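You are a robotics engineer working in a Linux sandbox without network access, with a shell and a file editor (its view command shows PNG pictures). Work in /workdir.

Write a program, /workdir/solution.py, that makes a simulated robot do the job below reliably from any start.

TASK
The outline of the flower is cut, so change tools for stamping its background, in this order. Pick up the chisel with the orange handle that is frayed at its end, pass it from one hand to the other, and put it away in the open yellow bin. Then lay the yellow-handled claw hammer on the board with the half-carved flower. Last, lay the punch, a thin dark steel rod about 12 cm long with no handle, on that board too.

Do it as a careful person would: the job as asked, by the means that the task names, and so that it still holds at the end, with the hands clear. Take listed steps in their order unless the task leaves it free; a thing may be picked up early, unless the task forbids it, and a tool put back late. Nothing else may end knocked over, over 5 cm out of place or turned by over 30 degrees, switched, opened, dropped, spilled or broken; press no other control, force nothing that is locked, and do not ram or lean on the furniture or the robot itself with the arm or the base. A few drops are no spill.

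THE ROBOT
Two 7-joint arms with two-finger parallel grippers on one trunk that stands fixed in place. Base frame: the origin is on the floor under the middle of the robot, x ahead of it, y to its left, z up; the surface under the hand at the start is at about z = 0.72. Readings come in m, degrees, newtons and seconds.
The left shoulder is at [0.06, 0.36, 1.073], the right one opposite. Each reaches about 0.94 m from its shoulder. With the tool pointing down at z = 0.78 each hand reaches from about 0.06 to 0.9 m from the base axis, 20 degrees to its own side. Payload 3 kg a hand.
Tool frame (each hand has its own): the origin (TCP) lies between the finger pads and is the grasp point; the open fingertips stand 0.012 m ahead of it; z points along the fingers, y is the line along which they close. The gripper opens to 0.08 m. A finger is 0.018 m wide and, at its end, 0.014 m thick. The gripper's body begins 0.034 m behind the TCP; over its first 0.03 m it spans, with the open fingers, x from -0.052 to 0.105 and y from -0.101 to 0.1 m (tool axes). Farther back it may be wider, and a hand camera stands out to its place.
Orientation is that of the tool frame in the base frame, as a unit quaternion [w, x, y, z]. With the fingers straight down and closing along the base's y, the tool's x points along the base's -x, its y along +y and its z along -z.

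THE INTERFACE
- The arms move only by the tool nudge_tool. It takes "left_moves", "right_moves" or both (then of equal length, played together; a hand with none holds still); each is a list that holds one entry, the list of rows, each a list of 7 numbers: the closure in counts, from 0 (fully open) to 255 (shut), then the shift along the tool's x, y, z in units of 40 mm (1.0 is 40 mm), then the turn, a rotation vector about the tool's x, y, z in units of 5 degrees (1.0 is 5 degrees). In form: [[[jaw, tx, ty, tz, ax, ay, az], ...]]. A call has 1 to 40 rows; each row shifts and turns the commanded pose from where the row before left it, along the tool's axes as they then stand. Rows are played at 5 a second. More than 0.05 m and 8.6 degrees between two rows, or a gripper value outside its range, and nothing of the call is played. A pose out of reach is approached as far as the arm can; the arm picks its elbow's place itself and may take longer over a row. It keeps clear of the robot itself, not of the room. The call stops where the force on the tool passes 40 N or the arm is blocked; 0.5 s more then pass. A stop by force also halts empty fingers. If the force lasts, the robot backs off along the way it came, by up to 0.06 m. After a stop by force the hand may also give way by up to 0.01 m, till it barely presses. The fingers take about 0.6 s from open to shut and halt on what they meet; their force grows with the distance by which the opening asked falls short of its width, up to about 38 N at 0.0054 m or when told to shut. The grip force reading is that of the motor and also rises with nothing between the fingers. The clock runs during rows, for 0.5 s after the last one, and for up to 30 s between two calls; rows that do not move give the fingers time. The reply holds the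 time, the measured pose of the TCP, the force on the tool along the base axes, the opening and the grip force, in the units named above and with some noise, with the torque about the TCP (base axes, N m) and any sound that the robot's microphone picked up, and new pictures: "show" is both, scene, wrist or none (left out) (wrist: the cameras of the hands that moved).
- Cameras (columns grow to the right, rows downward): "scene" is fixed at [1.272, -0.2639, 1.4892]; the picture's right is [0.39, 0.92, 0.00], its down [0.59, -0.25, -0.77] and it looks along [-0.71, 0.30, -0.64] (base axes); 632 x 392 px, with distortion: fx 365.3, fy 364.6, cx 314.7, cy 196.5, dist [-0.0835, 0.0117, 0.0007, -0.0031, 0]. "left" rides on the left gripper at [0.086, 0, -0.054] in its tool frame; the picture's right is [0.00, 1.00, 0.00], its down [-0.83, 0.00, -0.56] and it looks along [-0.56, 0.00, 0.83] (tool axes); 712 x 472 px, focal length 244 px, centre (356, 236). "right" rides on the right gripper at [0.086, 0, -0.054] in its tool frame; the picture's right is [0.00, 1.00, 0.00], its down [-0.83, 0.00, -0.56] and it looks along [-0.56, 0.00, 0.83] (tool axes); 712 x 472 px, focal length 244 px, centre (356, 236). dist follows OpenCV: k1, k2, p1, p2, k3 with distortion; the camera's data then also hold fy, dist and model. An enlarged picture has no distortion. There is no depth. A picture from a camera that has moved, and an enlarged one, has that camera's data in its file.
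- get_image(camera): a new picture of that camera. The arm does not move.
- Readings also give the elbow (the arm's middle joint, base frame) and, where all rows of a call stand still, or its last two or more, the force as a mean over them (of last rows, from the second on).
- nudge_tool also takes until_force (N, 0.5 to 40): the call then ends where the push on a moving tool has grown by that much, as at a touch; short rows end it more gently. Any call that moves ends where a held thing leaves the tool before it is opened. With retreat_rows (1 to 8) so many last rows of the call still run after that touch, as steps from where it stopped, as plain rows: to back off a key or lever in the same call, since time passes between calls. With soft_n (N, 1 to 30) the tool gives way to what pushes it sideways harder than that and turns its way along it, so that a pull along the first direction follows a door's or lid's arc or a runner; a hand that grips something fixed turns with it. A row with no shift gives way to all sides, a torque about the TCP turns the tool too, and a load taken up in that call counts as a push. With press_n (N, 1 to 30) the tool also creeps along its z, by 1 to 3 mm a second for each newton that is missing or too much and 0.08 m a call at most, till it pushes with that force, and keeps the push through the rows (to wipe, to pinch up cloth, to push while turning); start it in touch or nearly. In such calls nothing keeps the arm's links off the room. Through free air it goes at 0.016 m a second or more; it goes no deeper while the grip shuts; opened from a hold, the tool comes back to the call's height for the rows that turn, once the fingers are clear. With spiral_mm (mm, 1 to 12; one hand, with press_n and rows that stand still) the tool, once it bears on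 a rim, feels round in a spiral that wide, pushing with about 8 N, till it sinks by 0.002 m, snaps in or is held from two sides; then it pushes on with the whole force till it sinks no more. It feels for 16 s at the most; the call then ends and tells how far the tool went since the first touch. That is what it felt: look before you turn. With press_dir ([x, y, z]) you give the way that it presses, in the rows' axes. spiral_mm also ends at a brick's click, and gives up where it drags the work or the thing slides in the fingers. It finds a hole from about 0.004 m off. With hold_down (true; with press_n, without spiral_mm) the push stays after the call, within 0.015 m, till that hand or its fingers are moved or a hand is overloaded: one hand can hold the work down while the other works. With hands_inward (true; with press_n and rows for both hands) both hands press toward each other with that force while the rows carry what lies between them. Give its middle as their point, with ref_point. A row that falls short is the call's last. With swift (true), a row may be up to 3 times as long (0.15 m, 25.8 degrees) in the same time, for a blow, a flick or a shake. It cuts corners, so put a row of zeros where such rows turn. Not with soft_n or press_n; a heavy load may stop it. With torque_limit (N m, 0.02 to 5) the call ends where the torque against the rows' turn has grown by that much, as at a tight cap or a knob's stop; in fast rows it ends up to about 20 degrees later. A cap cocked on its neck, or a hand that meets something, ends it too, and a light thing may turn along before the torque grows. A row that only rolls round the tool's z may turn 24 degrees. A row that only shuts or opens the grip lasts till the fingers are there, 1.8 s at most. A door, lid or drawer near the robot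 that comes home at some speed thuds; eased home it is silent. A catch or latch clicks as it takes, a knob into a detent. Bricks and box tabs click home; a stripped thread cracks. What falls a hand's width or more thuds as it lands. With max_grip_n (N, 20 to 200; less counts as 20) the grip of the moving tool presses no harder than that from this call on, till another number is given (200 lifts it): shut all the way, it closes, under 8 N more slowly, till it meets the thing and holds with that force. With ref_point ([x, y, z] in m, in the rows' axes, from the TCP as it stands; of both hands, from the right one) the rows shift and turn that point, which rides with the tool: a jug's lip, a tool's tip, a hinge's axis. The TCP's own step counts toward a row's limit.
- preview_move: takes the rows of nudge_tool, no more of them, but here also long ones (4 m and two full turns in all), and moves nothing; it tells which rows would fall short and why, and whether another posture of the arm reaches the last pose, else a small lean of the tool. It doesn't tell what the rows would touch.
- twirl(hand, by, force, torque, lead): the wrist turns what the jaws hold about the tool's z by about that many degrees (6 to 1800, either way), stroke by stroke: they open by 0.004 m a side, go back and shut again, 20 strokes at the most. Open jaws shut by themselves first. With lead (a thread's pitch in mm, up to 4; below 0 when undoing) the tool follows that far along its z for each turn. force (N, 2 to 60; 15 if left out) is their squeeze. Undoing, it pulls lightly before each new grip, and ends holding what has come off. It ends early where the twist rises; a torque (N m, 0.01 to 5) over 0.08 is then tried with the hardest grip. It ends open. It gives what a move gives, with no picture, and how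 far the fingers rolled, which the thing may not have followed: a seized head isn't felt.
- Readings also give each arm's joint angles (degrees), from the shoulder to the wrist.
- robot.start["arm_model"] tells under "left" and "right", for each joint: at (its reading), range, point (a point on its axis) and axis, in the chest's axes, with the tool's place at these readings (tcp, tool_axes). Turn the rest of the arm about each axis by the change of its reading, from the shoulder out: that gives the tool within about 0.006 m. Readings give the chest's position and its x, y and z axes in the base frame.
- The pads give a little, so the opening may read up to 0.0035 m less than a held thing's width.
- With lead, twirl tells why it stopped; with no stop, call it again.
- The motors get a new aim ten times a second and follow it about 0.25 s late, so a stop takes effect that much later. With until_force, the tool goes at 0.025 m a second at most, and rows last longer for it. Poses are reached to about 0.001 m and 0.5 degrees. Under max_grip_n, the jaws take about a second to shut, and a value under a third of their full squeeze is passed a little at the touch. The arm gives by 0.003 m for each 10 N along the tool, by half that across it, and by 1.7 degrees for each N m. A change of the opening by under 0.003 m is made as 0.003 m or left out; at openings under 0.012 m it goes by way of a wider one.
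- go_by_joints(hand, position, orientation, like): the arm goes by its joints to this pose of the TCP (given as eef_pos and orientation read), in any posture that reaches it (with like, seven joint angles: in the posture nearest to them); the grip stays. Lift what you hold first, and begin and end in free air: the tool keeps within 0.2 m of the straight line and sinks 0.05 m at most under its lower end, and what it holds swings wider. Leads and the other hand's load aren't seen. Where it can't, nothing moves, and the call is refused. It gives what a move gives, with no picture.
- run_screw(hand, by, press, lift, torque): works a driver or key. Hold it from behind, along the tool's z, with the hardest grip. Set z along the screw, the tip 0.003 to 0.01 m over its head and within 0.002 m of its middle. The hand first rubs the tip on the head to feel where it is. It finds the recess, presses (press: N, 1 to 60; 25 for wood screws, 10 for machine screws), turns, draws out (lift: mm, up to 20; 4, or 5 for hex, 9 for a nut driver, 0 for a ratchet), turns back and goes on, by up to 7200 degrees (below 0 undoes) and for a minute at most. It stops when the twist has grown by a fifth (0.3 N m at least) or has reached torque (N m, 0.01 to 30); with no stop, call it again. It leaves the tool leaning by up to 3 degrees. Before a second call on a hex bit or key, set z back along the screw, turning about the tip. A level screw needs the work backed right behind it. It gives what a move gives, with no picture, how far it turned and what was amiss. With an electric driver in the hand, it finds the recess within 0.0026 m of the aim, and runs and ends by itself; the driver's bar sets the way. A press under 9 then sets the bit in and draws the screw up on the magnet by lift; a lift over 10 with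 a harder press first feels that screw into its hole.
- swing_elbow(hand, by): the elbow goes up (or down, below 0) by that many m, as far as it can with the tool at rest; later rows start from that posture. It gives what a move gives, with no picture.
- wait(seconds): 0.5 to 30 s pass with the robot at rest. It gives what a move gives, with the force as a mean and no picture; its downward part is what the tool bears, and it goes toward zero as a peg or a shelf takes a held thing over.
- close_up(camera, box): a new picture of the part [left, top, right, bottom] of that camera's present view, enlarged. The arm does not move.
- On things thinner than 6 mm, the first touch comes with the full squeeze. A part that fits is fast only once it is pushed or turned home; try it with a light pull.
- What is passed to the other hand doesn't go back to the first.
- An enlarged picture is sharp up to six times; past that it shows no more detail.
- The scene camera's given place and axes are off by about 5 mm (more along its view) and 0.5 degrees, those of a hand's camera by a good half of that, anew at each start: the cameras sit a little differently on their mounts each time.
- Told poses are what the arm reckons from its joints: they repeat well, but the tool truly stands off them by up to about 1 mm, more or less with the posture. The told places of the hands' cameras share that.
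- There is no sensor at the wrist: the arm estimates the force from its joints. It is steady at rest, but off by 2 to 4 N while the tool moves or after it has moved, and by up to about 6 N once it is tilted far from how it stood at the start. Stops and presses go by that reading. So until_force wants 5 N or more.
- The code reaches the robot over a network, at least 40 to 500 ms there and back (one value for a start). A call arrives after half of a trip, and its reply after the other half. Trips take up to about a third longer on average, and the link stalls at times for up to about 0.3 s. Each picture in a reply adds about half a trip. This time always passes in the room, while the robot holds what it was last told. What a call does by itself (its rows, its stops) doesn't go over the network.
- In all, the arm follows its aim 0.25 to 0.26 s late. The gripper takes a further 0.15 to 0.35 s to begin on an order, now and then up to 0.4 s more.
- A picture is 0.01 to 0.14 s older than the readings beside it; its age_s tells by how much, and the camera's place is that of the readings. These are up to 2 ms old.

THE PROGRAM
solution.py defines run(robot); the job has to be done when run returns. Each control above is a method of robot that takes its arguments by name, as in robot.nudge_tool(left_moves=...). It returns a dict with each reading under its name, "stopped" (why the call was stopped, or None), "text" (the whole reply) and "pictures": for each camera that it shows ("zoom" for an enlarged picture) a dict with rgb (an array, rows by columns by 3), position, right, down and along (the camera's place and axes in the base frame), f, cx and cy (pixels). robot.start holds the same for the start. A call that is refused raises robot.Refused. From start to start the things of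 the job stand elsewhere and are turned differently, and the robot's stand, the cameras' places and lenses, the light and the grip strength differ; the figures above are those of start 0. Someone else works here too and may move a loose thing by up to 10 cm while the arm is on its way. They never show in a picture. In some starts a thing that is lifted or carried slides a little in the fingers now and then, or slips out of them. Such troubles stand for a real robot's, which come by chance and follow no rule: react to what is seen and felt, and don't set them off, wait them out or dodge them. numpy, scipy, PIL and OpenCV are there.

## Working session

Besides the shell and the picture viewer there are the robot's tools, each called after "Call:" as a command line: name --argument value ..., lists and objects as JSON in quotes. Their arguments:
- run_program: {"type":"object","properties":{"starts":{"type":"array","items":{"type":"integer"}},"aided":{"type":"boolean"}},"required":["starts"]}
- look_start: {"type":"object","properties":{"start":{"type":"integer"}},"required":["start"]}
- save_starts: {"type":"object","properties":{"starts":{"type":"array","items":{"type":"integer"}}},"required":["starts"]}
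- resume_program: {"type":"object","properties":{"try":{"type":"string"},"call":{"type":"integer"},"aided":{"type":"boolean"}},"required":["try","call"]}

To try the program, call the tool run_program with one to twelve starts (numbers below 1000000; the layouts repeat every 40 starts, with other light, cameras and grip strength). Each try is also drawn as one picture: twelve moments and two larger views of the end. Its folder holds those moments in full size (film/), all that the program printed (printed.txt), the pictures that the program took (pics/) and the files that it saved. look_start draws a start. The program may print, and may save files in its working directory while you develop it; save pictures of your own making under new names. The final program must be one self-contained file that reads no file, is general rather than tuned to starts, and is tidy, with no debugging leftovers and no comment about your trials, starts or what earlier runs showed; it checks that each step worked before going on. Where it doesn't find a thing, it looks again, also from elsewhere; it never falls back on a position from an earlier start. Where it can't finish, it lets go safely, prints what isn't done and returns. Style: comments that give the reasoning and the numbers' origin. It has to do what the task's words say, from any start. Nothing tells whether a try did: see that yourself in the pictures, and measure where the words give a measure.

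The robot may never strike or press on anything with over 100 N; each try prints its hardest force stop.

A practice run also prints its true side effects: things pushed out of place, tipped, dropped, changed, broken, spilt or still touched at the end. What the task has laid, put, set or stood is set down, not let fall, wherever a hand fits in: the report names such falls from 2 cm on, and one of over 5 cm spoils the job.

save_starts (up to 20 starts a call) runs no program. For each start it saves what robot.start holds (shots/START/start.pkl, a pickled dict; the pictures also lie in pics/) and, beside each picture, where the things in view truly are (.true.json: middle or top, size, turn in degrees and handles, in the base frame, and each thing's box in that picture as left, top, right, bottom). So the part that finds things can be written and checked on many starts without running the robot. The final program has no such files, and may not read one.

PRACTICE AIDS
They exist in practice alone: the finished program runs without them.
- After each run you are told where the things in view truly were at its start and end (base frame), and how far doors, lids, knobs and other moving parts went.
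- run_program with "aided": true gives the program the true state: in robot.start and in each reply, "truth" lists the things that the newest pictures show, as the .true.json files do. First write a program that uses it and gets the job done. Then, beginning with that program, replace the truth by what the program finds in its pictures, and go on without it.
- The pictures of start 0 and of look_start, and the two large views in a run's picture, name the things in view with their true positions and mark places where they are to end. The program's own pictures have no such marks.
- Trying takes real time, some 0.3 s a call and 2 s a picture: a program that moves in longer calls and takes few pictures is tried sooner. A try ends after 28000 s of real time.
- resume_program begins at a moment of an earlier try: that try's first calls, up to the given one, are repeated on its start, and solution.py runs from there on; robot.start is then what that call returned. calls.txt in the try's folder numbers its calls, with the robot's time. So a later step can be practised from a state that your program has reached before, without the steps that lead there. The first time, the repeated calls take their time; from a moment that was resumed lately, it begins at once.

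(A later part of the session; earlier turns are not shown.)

Call:
run_program --starts '[80,84,87,93,73,75,77,78,85,86,88,89]' --aided true

```text
start 80: the program ran to its end; ended at 498 s after 213 calls; force stops 0; side effects: chisel was dropped, not set down; flat chisel with the frayed handle was let fall 22 cm into its place; picture: runs/026_start80/film.png
truly, at the start (base frame, m): flat chisel with the frayed handle middle [0.676, -0.275, 0.734], turned 100.0 degrees; offcut bin middle [0.51, 0.32, 0.783], turned 90.0 degrees; claw hammer middle [0.797, 0.091, 0.734], turned 102.0 degrees; half-carved flower board middle [0.449, -0.184, 0.729], turned -88.0 degrees; matting punch middle [0.84, 0.27, 0.725], turned 54.0 degrees; wood chip middle [0.41, 0.455, 0.721], turned -105.0 degrees; folded sanding pad middle [0.688, -0.169, 0.724]
truly, at the end (base frame, m): flat chisel with the frayed handle middle [0.465, 0.346, 0.795], turned 150.0 degrees; offcut bin middle [0.511, 0.32, 0.783], turned 90.0 degrees; claw hammer middle [0.448, -0.184, 0.752], turned -180.0 degrees; half-carved flower board middle [0.449, -0.185, 0.729], turned -88.0 degrees; matting punch middle [0.52, -0.18, 0.743], turned 92.0 degrees; pencil middle [0.555, 0.56, 0.724], turned 93.0 degrees; practice blank middle [0.445, 0.65, 0.729], turned 92.0 degrees; gouge middle [0.746, 0.453, 0.732], turned -179.0 degrees
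truly, parts that move: right bench drawer slides from 0 (shut) to 300 (open) mm: 0 at the start, 0 to 0 on the way, 0 at the end
Once more: the chisel slipped out of the fingers. t=69
Once more: the chisel slipped out of the fingers. t=127
Once more: the chisel is no longer where it was. t=207
Once more: the chisel slipped out of the fingers. t=261
Once more: the punch slipped out of the fingers. t=353
Once more: the punch slipped out of the fingers. t=380
Once more: the punch slipped out of the fingers. t=410
Once more: the punch slipped out of the fingers. t=439
The job is done. t=498
real 1578 cpu 171 t=498 t=498

start 84: the program ran to its end; ended at 233 s after 95 calls; force stops 0; side effects: flat chisel with the frayed handle was let fall 4 cm into its place; picture: runs/026_start84/film.png
truly, at the start (base frame, m): flat chisel with the frayed handle middle [0.626, -0.325, 0.734], turned 100.0 degrees; offcut bin middle [0.419, 0.269, 0.783], turned 80.0 degrees; claw hammer middle [0.747, 0.041, 0.734], turned 102.0 degrees; half-carved flower board middle [0.457, -0.122, 0.729], turned -88.0 degrees; matting punch middle [0.897, 0.222, 0.725], turned -129.0 degrees; folded sanding pad middle [0.638, -0.219, 0.724]; pink table cover middle [0.542, -0.225, 0.699], its own corners [[0.918, -0.503, 0.595], [0.918, 0.17, 0.72], [0.298, 0.158, 0.595], [0.263, -0.537, 0.561]], 76% lying open; wrapped sweet middle [0.671, -0.048, 0.726], turned 140.0 degrees
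truly, at the end (base frame, m): flat chisel with the frayed handle middle [0.418, 0.292, 0.736], turned -1.0 degrees; offcut bin middle [0.419, 0.269, 0.783], turned 80.0 degrees; claw hammer middle [0.463, -0.098, 0.752], turned 0.0 degrees; half-carved flower board middle [0.457, -0.122, 0.729], turned -88.0 degrees; matting punch middle [0.502, -0.058, 0.743], turned -80.0 degrees; pencil middle [0.505, 0.51, 0.724], turned 93.0 degrees; practice blank middle [0.395, 0.6, 0.729], turned 92.0 degrees; wood chip middle [0.47, 0.395, 0.721], turned -161.0 degrees; wood chip middle [0.36, 0.405, 0.721], turned -105.0 degrees; wooden mallet middle [0.7, 0.705, 0.75], turned -178.0 degrees; gouge middle [0.696, 0.403, 0.732], turned -179.0 degrees; diamond honing plate middle [0.72, 0.575, 0.728], turned -180.0 degrees; narrow chisel middle [0.731, 0.451, 0.732], turned -174.0 degrees
The job is done. t=233
real 1012 cpu 64 t=233 t=233

start 87: the program ran to its end; ended at 308 s after 119 calls; force stops 0; side effects: none; picture: runs/026_start87/film.png
truly, at the start (base frame, m): flat chisel with the frayed handle middle [0.677, -0.375, 0.734], turned 100.0 degrees; offcut bin middle [0.567, 0.228, 0.783], turned -82.0 degrees; claw hammer middle [0.797, -0.009, 0.734], turned 102.0 degrees; half-carved flower board middle [0.543, -0.211, 0.729], turned 90.0 degrees; matting punch middle [0.895, 0.233, 0.725], turned 94.0 degrees
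truly, at the end (base frame, m): flat chisel with the frayed handle middle [0.564, 0.246, 0.736], turned 21.0 degrees; offcut bin middle [0.567, 0.227, 0.783], turned -82.0 degrees; claw hammer middle [0.547, -0.215, 0.752], turned -1.0 degrees; half-carved flower board middle [0.543, -0.211, 0.729], turned 90.0 degrees; matting punch middle [0.598, -0.245, 0.743], turned 89.0 degrees; practice blank middle [0.445, 0.55, 0.729], turned 92.0 degrees; pencil middle [0.555, 0.46, 0.724], turned 93.0 degrees; wooden mallet middle [0.75, 0.655, 0.75], turned -178.0 degrees
Once more: the punch lay where no hand could take it. t=238
Once more: the punch is no longer where it was. t=254
The job is done. t=308
real 1040 cpu 95 t=308 t=308

start 93: the program ran to its end; ended at 323 s after 133 calls; force stops 0; side effects: none; picture: runs/026_start93/film.png
truly, at the start (base frame, m): flat chisel with the frayed handle middle [0.726, -0.325, 0.734], turned 100.0 degrees; offcut bin middle [0.649, 0.267, 0.783], turned -90.0 degrees; claw hammer middle [0.847, 0.041, 0.734], turned 102.0 degrees; half-carved flower board middle [0.551, -0.29, 0.729], turned -81.0 degrees; matting punch middle [0.836, 0.33, 0.725], turned 24.0 degrees; folded sanding pad middle [0.738, -0.219, 0.724]; wood chip middle [0.57, 0.395, 0.721], turned -161.0 degrees; pink table cover middle [0.642, -0.225, 0.699], its own corners [[1.018, -0.503, 0.595], [1.018, 0.17, 0.72], [0.397, 0.158, 0.595], [0.363, -0.537, 0.561]], 76% lying open; wood chip middle [0.46, 0.405, 0.721], turned -105.0 degrees; wrapped sweet middle [0.771, -0.048, 0.726], turned 140.0 degrees; pencil middle [0.605, 0.51, 0.724], turned 93.0 degrees
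truly, at the end (base frame, m): flat chisel with the frayed handle middle [0.653, 0.284, 0.736], turned 14.0 degrees; offcut bin middle [0.649, 0.267, 0.783], turned -90.0 degrees; claw hammer middle [0.553, -0.274, 0.752], turned 8.0 degrees; half-carved flower board middle [0.552, -0.29, 0.729], turned -81.0 degrees; matting punch middle [0.482, -0.279, 0.743], turned 98.0 degrees; practice blank middle [0.495, 0.6, 0.729], turned 92.0 degrees; pencil middle [0.605, 0.51, 0.724], turned 93.0 degrees
truly, parts that move: right bench drawer slides from 0 (shut) to 300 (open) mm: 0 at the start, 0 to 0 on the way, 0 at the end
Once more: the punch is no longer where it was. t=266
The job is done. t=323
real 975 cpu 101 t=323 t=323

start 73: the program ran to its end; ended at 246 s after 97 calls; force stops 0; side effects: none; picture: runs/026_start73/film.png
truly, at the start (base frame, m): flat chisel with the frayed handle middle [0.677, -0.275, 0.734], turned 100.0 degrees; offcut bin middle [0.489, 0.34, 0.783], turned 98.0 degrees; claw hammer middle [0.797, 0.091, 0.734], turned 102.0 degrees; half-carved flower board middle [0.543, -0.111, 0.729], turned 90.0 degrees; matting punch middle [0.861, 0.306, 0.725], turned 50.0 degrees; folded sanding pad middle [0.688, -0.169, 0.724]; pink table cover middle [0.591, -0.175, 0.699], its own corners [[0.968, -0.453, 0.595], [0.968, 0.22, 0.72], [0.341, 0.208, 0.595], [0.312, -0.482, 0.56]], 76% lying open; wrapped sweet middle [0.721, 0.002, 0.726], turned 140.0 degrees
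truly, at the end (base frame, m): flat chisel with the frayed handle middle [0.485, 0.362, 0.736], turned 21.0 degrees; offcut bin middle [0.489, 0.34, 0.783], turned 98.0 degrees; claw hammer middle [0.549, -0.107, 0.752], turned 0.0 degrees; half-carved flower board middle [0.543, -0.111, 0.729], turned 90.0 degrees; matting punch middle [0.601, -0.139, 0.743], turned 90.0 degrees; pencil middle [0.555, 0.56, 0.724], turned 93.0 degrees; practice blank middle [0.445, 0.65, 0.729], turned 92.0 degrees; gouge middle [0.746, 0.453, 0.732], turned -179.0 degrees
The job is done. t=246
real 1055 cpu 74 t=246 t=246

start 75: the program ran to its end; ended at 238 s after 96 calls; force stops 0; side effects: none; picture: runs/026_start75/film.png
truly, at the start (base frame, m): flat chisel with the frayed handle middle [0.727, -0.275, 0.734], turned 100.0 degrees; offcut bin middle [0.517, 0.32, 0.783], turned 85.0 degrees; claw hammer middle [0.847, 0.091, 0.734], turned 102.0 degrees; half-carved flower board middle [0.593, -0.111, 0.729], turned 90.0 degrees; matting punch middle [0.815, 0.28, 0.725], turned 119.0 degrees; wood chip middle [0.57, 0.445, 0.721], turned -161.0 degrees; wood chip middle [0.46, 0.455, 0.721], turned -105.0 degrees; pink table cover middle [0.642, -0.175, 0.699], its own corners [[1.018, -0.453, 0.595], [1.018, 0.22, 0.72], [0.403, 0.208, 0.595], [0.362, -0.482, 0.56]], 76% lying open; folded sanding pad middle [0.738, -0.169, 0.724]; pencil middle [0.605, 0.56, 0.724], turned 93.0 degrees
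truly, at the end (base frame, m): flat chisel with the frayed handle middle [0.525, 0.342, 0.736], turned 7.0 degrees; offcut bin middle [0.517, 0.32, 0.783], turned 85.0 degrees; claw hammer middle [0.6, -0.108, 0.752], turned -2.0 degrees; half-carved flower board middle [0.593, -0.111, 0.729], turned 90.0 degrees; matting punch middle [0.658, -0.115, 0.743], turned 89.0 degrees; practice blank middle [0.495, 0.65, 0.729], turned 92.0 degrees; pencil middle [0.605, 0.56, 0.724], turned 93.0 degrees
The job is done. t=238
real 1008 cpu 66 t=238 t=238

start 77: the program ran to its end; ended at 280 s after 100 calls; force stops 0; side effects: none; picture: runs/026_start77/film.png
truly, at the start (base frame, m): flat chisel with the frayed handle middle [0.726, -0.325, 0.734], turned 100.0 degrees; offcut bin middle [0.512, 0.252, 0.783], turned 13.0 degrees; claw hammer middle [0.847, 0.041, 0.734], turned 102.0 degrees; half-carved flower board middle [0.593, -0.161, 0.729], turned 90.0 degrees; matting punch middle [0.757, 0.324, 0.725], turned 164.0 degrees
truly, at the end (base frame, m): flat chisel with the frayed handle middle [0.501, 0.263, 0.736], turned 79.0 degrees; offcut bin middle [0.512, 0.252, 0.783], turned 13.0 degrees; claw hammer middle [0.598, -0.161, 0.752], turned -2.0 degrees; half-carved flower board middle [0.593, -0.161, 0.729], turned 90.0 degrees; matting punch middle [0.652, -0.195, 0.744], turned 89.0 degrees; practice blank middle [0.495, 0.6, 0.729], turned 92.0 degrees; pencil middle [0.605, 0.51, 0.724], turned 93.0 degrees
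truly, parts that move: right bench drawer slides from 0 (shut) to 300 (open) mm: 0 at the start, 0 to 0 on the way, 0 at the end
The job is done. t=280
real 1081 cpu 71 t=280 t=280

start 78: the program ran to its end; ended at 277 s after 97 calls; force stops 0; side effects: none; picture: runs/026_start78/film.png
truly, at the start (base frame, m): flat chisel with the frayed handle middle [0.778, -0.325, 0.734], turned 101.0 degrees; offcut bin middle [0.611, 0.258, 0.783], turned -84.0 degrees; claw hammer middle [0.897, 0.041, 0.734], turned 102.0 degrees; half-carved flower board middle [0.553, -0.117, 0.729], turned -80.0 degrees; matting punch middle [0.832, 0.292, 0.725], turned 38.0 degrees; wood chip middle [0.62, 0.395, 0.721], turned -161.0 degrees; wood chip middle [0.51, 0.405, 0.721], turned -105.0 degrees; pencil middle [0.655, 0.51, 0.724], turned 93.0 degrees; gouge middle [0.846, 0.404, 0.732], turned -179.0 degrees; practice blank middle [0.545, 0.6, 0.729], turned 92.0 degrees
truly, at the end (base frame, m): offcut bin middle [0.611, 0.258, 0.783], turned -84.0 degrees; claw hammer middle [0.538, -0.103, 0.752], turned 2.0 degrees; half-carved flower board middle [0.552, -0.118, 0.729], turned -80.0 degrees; matting punch middle [0.606, -0.138, 0.743], turned 90.0 degrees; practice blank middle [0.545, 0.6, 0.729], turned 92.0 degrees; pencil middle [0.655, 0.51, 0.724], turned 93.0 degrees
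truly, parts that move: right bench drawer slides from 0 (shut) to 300 (open) mm: 0 at the start, 0 to 0 on the way, 0 at the end
The job is done. t=277
real 1073 cpu 71 t=277 t=277

start 85: the program ran to its end; ended at 273 s after 97 calls; force stops 0; side effects: none; picture: runs/026_start85/film.png
truly, at the start (base frame, m): flat chisel with the frayed handle middle [0.677, -0.325, 0.734], turned 100.0 degrees; offcut bin middle [0.459, 0.217, 0.783], turned -20.0 degrees; claw hammer middle [0.797, 0.041, 0.734], turned 102.0 degrees; half-carved flower board middle [0.489, -0.192, 0.729], turned -99.0 degrees; matting punch middle [0.778, 0.303, 0.725], turned 46.0 degrees; folded sanding pad middle [0.688, -0.219, 0.724]; pink table cover middle [0.591, -0.225, 0.699], its own corners [[0.968, -0.503, 0.595], [0.968, 0.17, 0.72], [0.345, 0.158, 0.595], [0.311, -0.529, 0.56]], 76% lying open; wrapped sweet middle [0.721, -0.048, 0.726], turned 140.0 degrees; wood chip middle [0.52, 0.395, 0.721], turned -161.0 degrees; gouge middle [0.746, 0.403, 0.732], turned -179.0 degrees
truly, at the end (base frame, m): flat chisel with the frayed handle middle [0.455, 0.232, 0.736], turned 44.0 degrees; offcut bin middle [0.459, 0.217, 0.783], turned -20.0 degrees; claw hammer middle [0.492, -0.18, 0.752], turned -11.0 degrees; half-carved flower board middle [0.488, -0.192, 0.729], turned -99.0 degrees; matting punch middle [0.54, -0.231, 0.743], turned 80.0 degrees; practice blank middle [0.445, 0.6, 0.729], turned 92.0 degrees; pencil middle [0.555, 0.51, 0.724], turned 93.0 degrees; wooden mallet middle [0.75, 0.705, 0.75], turned -178.0 degrees
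truly, parts that move: left bench drawer slides from 0 (shut) to 300 (open) mm: 0 at the start, 0 to 0 on the way, 0 at the end
The job is done. t=273
real 1076 cpu 65 t=273 t=273

start 86: the program ran to its end; ended at 255 s after 98 calls; force stops 0; side effects: none; picture: runs/026_start86/film.png
truly, at the start (base frame, m): flat chisel with the frayed handle middle [0.578, -0.275, 0.734], turned 101.0 degrees; offcut bin middle [0.581, 0.329, 0.782], turned 90.0 degrees; claw hammer middle [0.697, 0.091, 0.734], turned 102.0 degrees; half-carved flower board middle [0.357, -0.153, 0.729], turned 71.0 degrees; matting punch middle [0.815, 0.304, 0.725], turned 109.0 degrees; folded sanding pad middle [0.588, -0.169, 0.724]
truly, at the end (base frame, m): flat chisel with the frayed handle middle [0.581, 0.313, 0.736], turned -165.0 degrees; offcut bin middle [0.581, 0.329, 0.783], turned 90.0 degrees; claw hammer middle [0.345, -0.148, 0.752], turned 159.0 degrees; half-carved flower board middle [0.357, -0.153, 0.729], turned 71.0 degrees; matting punch middle [0.404, -0.176, 0.743], turned 70.0 degrees; pencil middle [0.455, 0.56, 0.724], turned 93.0 degrees; practice blank middle [0.345, 0.65, 0.729], turned 92.0 degrees; gouge middle [0.646, 0.453, 0.732], turned -179.0 degrees; narrow chisel middle [0.681, 0.501, 0.732], turned -174.0 degrees; diamond honing plate middle [0.67, 0.625, 0.728], turned -180.0 degrees; wooden mallet middle [0.65, 0.755, 0.75], turned -178.0 degrees
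truly, parts that move: right bench drawer slides from 0 (shut) to 300 (open) mm: 0 at the start, 0 to 0 on the way, 0 at the end
The job is done. t=255
real 847 cpu 70 t=255 t=255

start 88: the program ran to its end; ended at 357 s after 133 calls; force stops 0; side effects: none; picture: runs/026_start88/film.png
truly, at the start (base frame, m): flat chisel with the frayed handle middle [0.779, -0.375, 0.734], turned 101.0 degrees; offcut bin middle [0.575, 0.154, 0.783], turned 43.0 degrees; claw hammer middle [0.897, -0.009, 0.734], turned 102.0 degrees; half-carved flower board middle [0.529, -0.39, 0.729], turned 94.0 degrees; matting punch middle [0.823, 0.247, 0.725], turned -30.0 degrees
truly, at the end (base frame, m): flat chisel with the frayed handle middle [0.571, 0.135, 0.736], turned -27.0 degrees; offcut bin middle [0.575, 0.154, 0.783], turned 43.0 degrees; claw hammer middle [0.531, -0.395, 0.752], turned 2.0 degrees; half-carved flower board middle [0.53, -0.391, 0.729], turned 94.0 degrees; matting punch middle [0.477, -0.342, 0.743], turned -97.0 degrees; practice blank middle [0.545, 0.55, 0.729], turned 92.0 degrees; pencil middle [0.655, 0.46, 0.724], turned 93.0 degrees
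Once more: the right hand did not arrive: stopped in row 4 (right hand): the held thing left the tool; the commanded pose is now the measured one. t=72
Once more: the chisel slipped out of the fingers. t=80
Once more: no clear way for the left hand. t=285
Once more: no clear way for the left hand. t=285
The job is done. t=357
real 1268 cpu 97 t=357 t=357

start 89: the program ran to its end; ended at 709 s after 268 calls; force stops 0; side effects: hammer on the floor; hammer was dropped, not set down; claw hammer was let fall 74 cm into its place; picture: runs/026_start89/film.png
truly, at the start (base frame, m): flat chisel with the frayed handle middle [0.778, -0.275, 0.734], turned 101.0 degrees; offcut bin middle [0.574, 0.268, 0.783], turned -148.0 degrees; claw hammer middle [0.897, 0.091, 0.734], turned 102.0 degrees; half-carved flower board middle [0.561, -0.224, 0.729], turned 67.0 degrees; matting punch middle [0.821, 0.349, 0.725], turned 180.0 degrees
truly, at the end (base frame, m): flat chisel with the frayed handle middle [0.593, 0.276, 0.736], turned -45.0 degrees; offcut bin middle [0.574, 0.269, 0.783], turned -148.0 degrees; claw hammer middle [0.515, 1.198, 0.014], turned 9.0 degrees; half-carved flower board middle [0.561, -0.224, 0.729], turned 67.0 degrees; matting punch middle [0.821, 0.349, 0.725], turned 180.0 degrees; wood chip middle [0.51, 0.455, 0.721], turned -105.0 degrees; practice blank middle [0.545, 0.65, 0.729], turned 92.0 degrees; wood chip middle [0.62, 0.445, 0.721], turned -161.0 degrees; pencil middle [0.655, 0.56, 0.724], turned 93.0 degrees
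Once more: the hammer is nowhere to be seen. t=388
Once more: the hammer is nowhere to be seen. t=602
Once more: the hammer is nowhere to be seen. t=613
Once more: the hammer is nowhere to be seen. t=623
Once more: the hammer is nowhere to be seen. t=632
Once more: the hammer is nowhere to be seen. t=643
Once more: the hammer is nowhere to be seen. t=651
Once more: the hammer is nowhere to be seen. t=660
Once more: the hammer is nowhere to be seen. t=669
Once more: the hammer is nowhere to be seen. t=678
Once more: the hammer is nowhere to be seen. t=688
Once more: the hammer is nowhere to be seen. t=696
Not done: laying the hammer, laying the punch. t=709
real 2016 cpu 360 t=709 t=709
```

```bash
cd /workdir; cut -c1-200 runs/026_start89/detail.txt | head -28; echo ======; cut -c1-200 runs/026_start80/detail.txt | sed -n 8,62p
```

```text
  find_box bin [0.574 0.272 2.126] err [ 3.1 -1.8 -0.2] t=13 pic 3
  find_box board [0.534 0.7   1.569] err [840.1 385.5  22.9] t=13 pic 3
  tool_fits chisel [ 0.778 -0.282  0.734] dip 3 s0.46 f0.53 | [ 0.76  -0.294  0.824] dip -75 s0.32 f0.47 err [-6.5  0.8  0.6] true z 0.734 t=47 pic 5
  hover right [ 0.786 -0.32   0.739] yaw 102 pitch 15 cost 1.4 st -0.04 depth 0.0030 open 0.051 t=63 pic 5
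  confirm chisel OK s0.48 shown 1.00 d [11.4 -3.8] -0.7 err [ 4.9 -2.9 -0.1] t=63 pic 6
  confirm chisel OK s0.48 shown 0.88 d [ 5.1 -0. ] -0.6 err [ 9.9 -2.9 -0.7] t=64 pic 7
  feel right False dz 0.0004 z 0.7393 F [ 1.4 -1.7  1.8] {'creep': 0.005} t=69 pic 7
  shut right 0.0288 t=70 pic 7
   inhand right chisel off [0.004 0.    0.001] tilt 15 exp 3 w 0.0288 t=72
  station_by_butt -0.040 -> -0.045 t=72 pic 8
   inhand right chisel off [ 0.01  -0.     0.002] tilt 90 exp 90 w 0.0288 t=87
  station_by_butt -0.045 -> -0.045 t=87 pic 9
  feel left False dz -0.0001 z 1.0021 F [-0.8  0.9 -0.9] {} t=90 pic 9
  shut left 0.0055 t=93 pic 9
   inhand left chisel off [ 0.    -0.001  0.01 ] tilt 91 exp 90 w 0.003 t=104
  find_box bin [0.58  0.267 2.135] err [-4.1 -4.   0.3] t=104 pic 10
  feel left True dz 0.0320 z 0.9215 F [ 0.4 -0.1 -1. ] {'creep': 0.04} t=114 pic 10
  feel left False dz -0.0001 z 0.8892 F [-0.1  3.4 -1.3] {'force': 14} t=121 pic 10
  feel left False dz 0.0001 z 0.8136 F [-0.5 -0.1  0.8] {'force': 12, 'creep': 0.006} t=127 pic 10
   MOVED flat chisel with the frayed handle [0.526, 0.315, 0.966] 22.0 -> [0.593, 0.276, 0.736] -45.0 164
  tool_fits chisel [0.594 0.28  0.738] dip 3 s0.66 f0.81 | [0.532 0.342 0.738] dip 3 s0.29 f0.68 err [-1.8  3.7  0.5] true z 0.736 t=136 pic 12
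  find_box bin [0.575 0.271 2.136] err [ 1.1 -2.4  0.4] t=136 pic 12
  tool_fits hammer [0.905 0.089 0.734] dip 0 s0.68 f0.88 | [0.905 0.089 0.734] dip 0 s0.68 f0.89 err [6.9 1.2 0.1] true z 0.734 t=148 pic 14
  hover left [0.826 0.072 0.737] yaw -168 pitch 16 cost 1.4 st -0.08 depth 0.0030 open 0.051 t=158 pic 14
  confirm hammer OK s0.61 shown 0.71 d [-10.5  -2.9] -1.1 err [-3.5 -1.8 -1. ] t=158 pic 15
  confirm hammer OK s0.69 shown 0.51 d [-0.6 -0.4] 1.0 err [-4.1 -2.2  0.1] t=160 pic 16
  feel left False dz 0.0003 z 0.7372 F [1.  2.8 1.1] {'creep': 0.005} t=165 pic 16
  shut left 0.0278 t=166 pic 16
======
  shut right 0.0291 t=68 pic 7
Once more: the chisel slipped out of the fingers.
   MOVED flat chisel with the frayed handle [0.676, -0.275, 0.734] 100.0 -> [0.688, -0.275, 0.734] 102.0 20
  tool_fits chisel [ 0.694 -0.276  0.734] dip 3 s0.80 f0.93 | [ 0.665 -0.27   0.823] dip -74 s0.33 f0.41 err [-2.2 -5.9 -0. ] true z 0.734 t=75 pic 9
  hover right [ 0.702 -0.314  0.739] yaw 102 pitch 15 cost 1.8 st -0.04 depth 0.0030 open 0.051 t=88 pic 9
  confirm chisel OK s0.73 shown 1.00 d [ 3.6 -0.3] -0.5 err [ 1.3 -6.2 -0.5] t=88 pic 10
  confirm chisel OK s0.78 shown 0.88 d [-0.4 -0.1] 0.5 err [ 0.9 -6.3 -0. ] t=90 pic 11
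  feel right False dz 0.0001 z 0.7390 F [0.3 0.4 0.7] {'creep': 0.005} t=95 pic 11
  shut right 0.0291 t=97 pic 11
   inhand right chisel off [0.001 0.001 0.003] tilt 31 exp 3 w 0.0288 t=99
  station_by_butt -0.040 -> -0.039 t=99 pic 12
   inhand right chisel off [0.001 0.001 0.004] tilt 85 exp 90 w 0.0288 t=114
  station_by_butt -0.039 -> -0.042 t=114 pic 13
  feel left False dz 0.0002 z 1.0031 F [ 0.2 -1.5  0.7] {} t=117 pic 13
  shut left 0.0087 t=119 pic 13
Once more: the chisel slipped out of the fingers.
   MOVED flat chisel with the frayed handle [0.598, -0.056, 0.917] 95.0 -> [0.579, 0.214, 0.826] -15.0 90
  tool_fits chisel [0.685 0.742 0.734] dip 3 s0.26 fnan | [0.51  0.572 0.81 ] dip -56 s0.22 f-0.02 err [-34.2 537.9  54. ] true z 0.826 t=136 pic 15
  tool_fits chisel [ 0.402 -0.299  0.752] dip 3 s0.22 f0.38 | [0.878 0.146 0.734] dip 3 s0.21 fnan err [ -38.3 -541.6  -75.2] true z 0.826 t=158 pic 17
  tool_fits chisel [0.581 0.211 0.821] dip -70 s0.33 f0.60 | [0.585 0.213 0.821] dip -69 s0.25 f-0.06 err [ 2.5 -1.9 76.7] true z 0.826 t=170 pic 19
  tool_fits chisel [0.525 0.72  0.734] dip 3 s0.22 fnan | [0.402 0.004 0.752] dip 3 s0.18 fnan err [-182.8  475.    95.6] true z 0.826 t=179 pic 21
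  tool_fits chisel [0.577 0.22  0.824] dip -77 s0.40 f0.84 | [0.592 0.5   0.734] dip 3 s0.23 fnan err [ -3.2   4.9 119.2] true z 0.826 t=188 pic 23
  tool_fits chisel [0.577 0.21  0.827] dip -93 s0.50 f0.69 | [0.586 0.221 0.825] dip -79 s0.41 f0.20 err [-1.2 -4.5 40.9] true z 0.826 t=197 pic 25
  hover left [0.579 0.211 0.908] yaw -154 pitch 15 cost 4.6 st 0.078 depth 0.0030 open 0.022 t=207 pic 25
  confirm chisel NO s0.41 shown 1.00 d [16.8  0.6] -1.1 err [11.1  7.  39.7] t=207 pic 26
Once more: the chisel is no longer where it was.
  tool_fits chisel [0.448 0.545 0.791] dip -40 s0.23 f0.04 | [0.395 0.684 0.734] dip 3 s0.22 f0.14 err [-212.6  285.6   39.3] true z 0.826 t=213 pic 28
  tool_fits chisel [0.588 0.208 0.823] dip -74 s0.23 f0.62 | [0.444 0.485 0.811] dip -58 s0.21 f-0.05 err [ 10.2  -3.  -28.3] true z 0.826 t=225 pic 30
  tool_fits chisel [0.577 0.21  0.827] dip -93 s0.47 f0.63 | [0.601 0.218 0.822] dip -71 s0.35 f-0.00 err [-1.  -4.1 73.2] true z 0.826 t=236 pic 32
  hover left [0.579 0.213 0.908] yaw -122 pitch 15 cost 4.7 st 0.078 depth 0.0030 open 0.022 t=246 pic 32
  confirm chisel OK s0.48 shown 1.00 d [13.2 -3.4] -3.9 err [ 6.1  7.6 69.2] t=246 pic 33
  confirm chisel OK s0.46 shown 1.00 d [-0.7 -0.4] -1.1 err [ 6.3  6.8 68.1] t=248 pic 34
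  feel left False dz 0.0002 z 0.9079 F [ 0.9 -0.1  0.4] {'creep': 0.005} t=253 pic 34
  shut left 0.0028 t=254 pic 34
   inhand left chisel off [-0.013  0.001 -0.003] tilt 90 exp 87 w 0.0028 t=256
  dip_by_handle -108 -> 10 t=256 pic 35
Once more: the chisel slipped out of the fingers.
   MOVED flat chisel with the frayed handle [0.58, 0.209, 0.866] 42.0 -> [0.465, 0.346, 0.795] 150.0 145
  tool_fits chisel [0.471 0.341 0.791] dip -37 s0.51 f0.79 | [0.538 0.305 0.738] dip 3 s0.23 f0.42 err [-8.   1.2  1.4] true z 0.795 t=268 pic 37
  tool_fits hammer [0.8   0.085 0.734] dip 0 s0.72 f0.91 | [0.743 0.073 0.734] dip 0 s0.38 f0.88 err [ 1.1 -1.7 -0.4] true z 0.734 t=278 pic 39
  hover left [0.721 0.069 0.737] yaw -168 pitch 0 cost 0.9 st -0.08 depth 0.0030 open 0.051 t=288 pic 39
  confirm hammer OK s0.65 shown 0.63 d [0.1 0.7] 1.0 err [ 1.3 -1.   0.6] t=288 pic 40
  confirm hammer OK s0.78 shown 0.49 d [-2.3 -1.1] -1.5 err [-1.  -2.1 -0.8] t=290 pic 41
  feel left False dz -0.0002 z 0.7368 F [ 1.2 -0.4  1.1] {'creep': 0.005} t=295 pic 41
  shut left 0.0279 t=297 pic 41
   inhand left hammer off [-0.008 -0.004 -0.028] tilt 26 exp 0 w 0.0279 t=304
  find_box board None  t=304 pic 42
  feel left True dz 0.0372 z 0.7572 F [-0.1  0.8 -3.2] {'force': 12, 'creep': 0.049} t=312 pic 42
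   MOVED claw hammer [0.448, -0.192, 0.871] 180.0 -> [0.448, -0.184, 0.752] -180.0 1
  find_box board [ 0.455 -0.182  1.595] err [-2.6  6.2 -0.6] t=323 pic 43
  confirm hammer OK s0.74 shown 1.00 d [-0.4 -6.1] -0.4 err [ 1.2 -4.9 -0.1] t=323 pic 43
  look_at_board hammer margin 0.016 t=323 pic 43
  tool_fits punch [0.843 0.27  0.725] dip 0 s0.75 f0.72 | [0.698 0.229 0.725] dip 0 s0.36 f0.13 err [ 2.1 -2.7 -0.2] true z 0.725 t=335 pic 45
  hover left [0.842 0.269 0.735] yaw -126 pitch 10 cost 0.7 st 0.0 depth 0.0104 open 0.034 t=343 pic 45
  confirm punch OK s0.76 shown 1.00 d [-0.9  0.2] -0.2 err [ 1.2 -2.5 -0.3] t=343 pic 46
```

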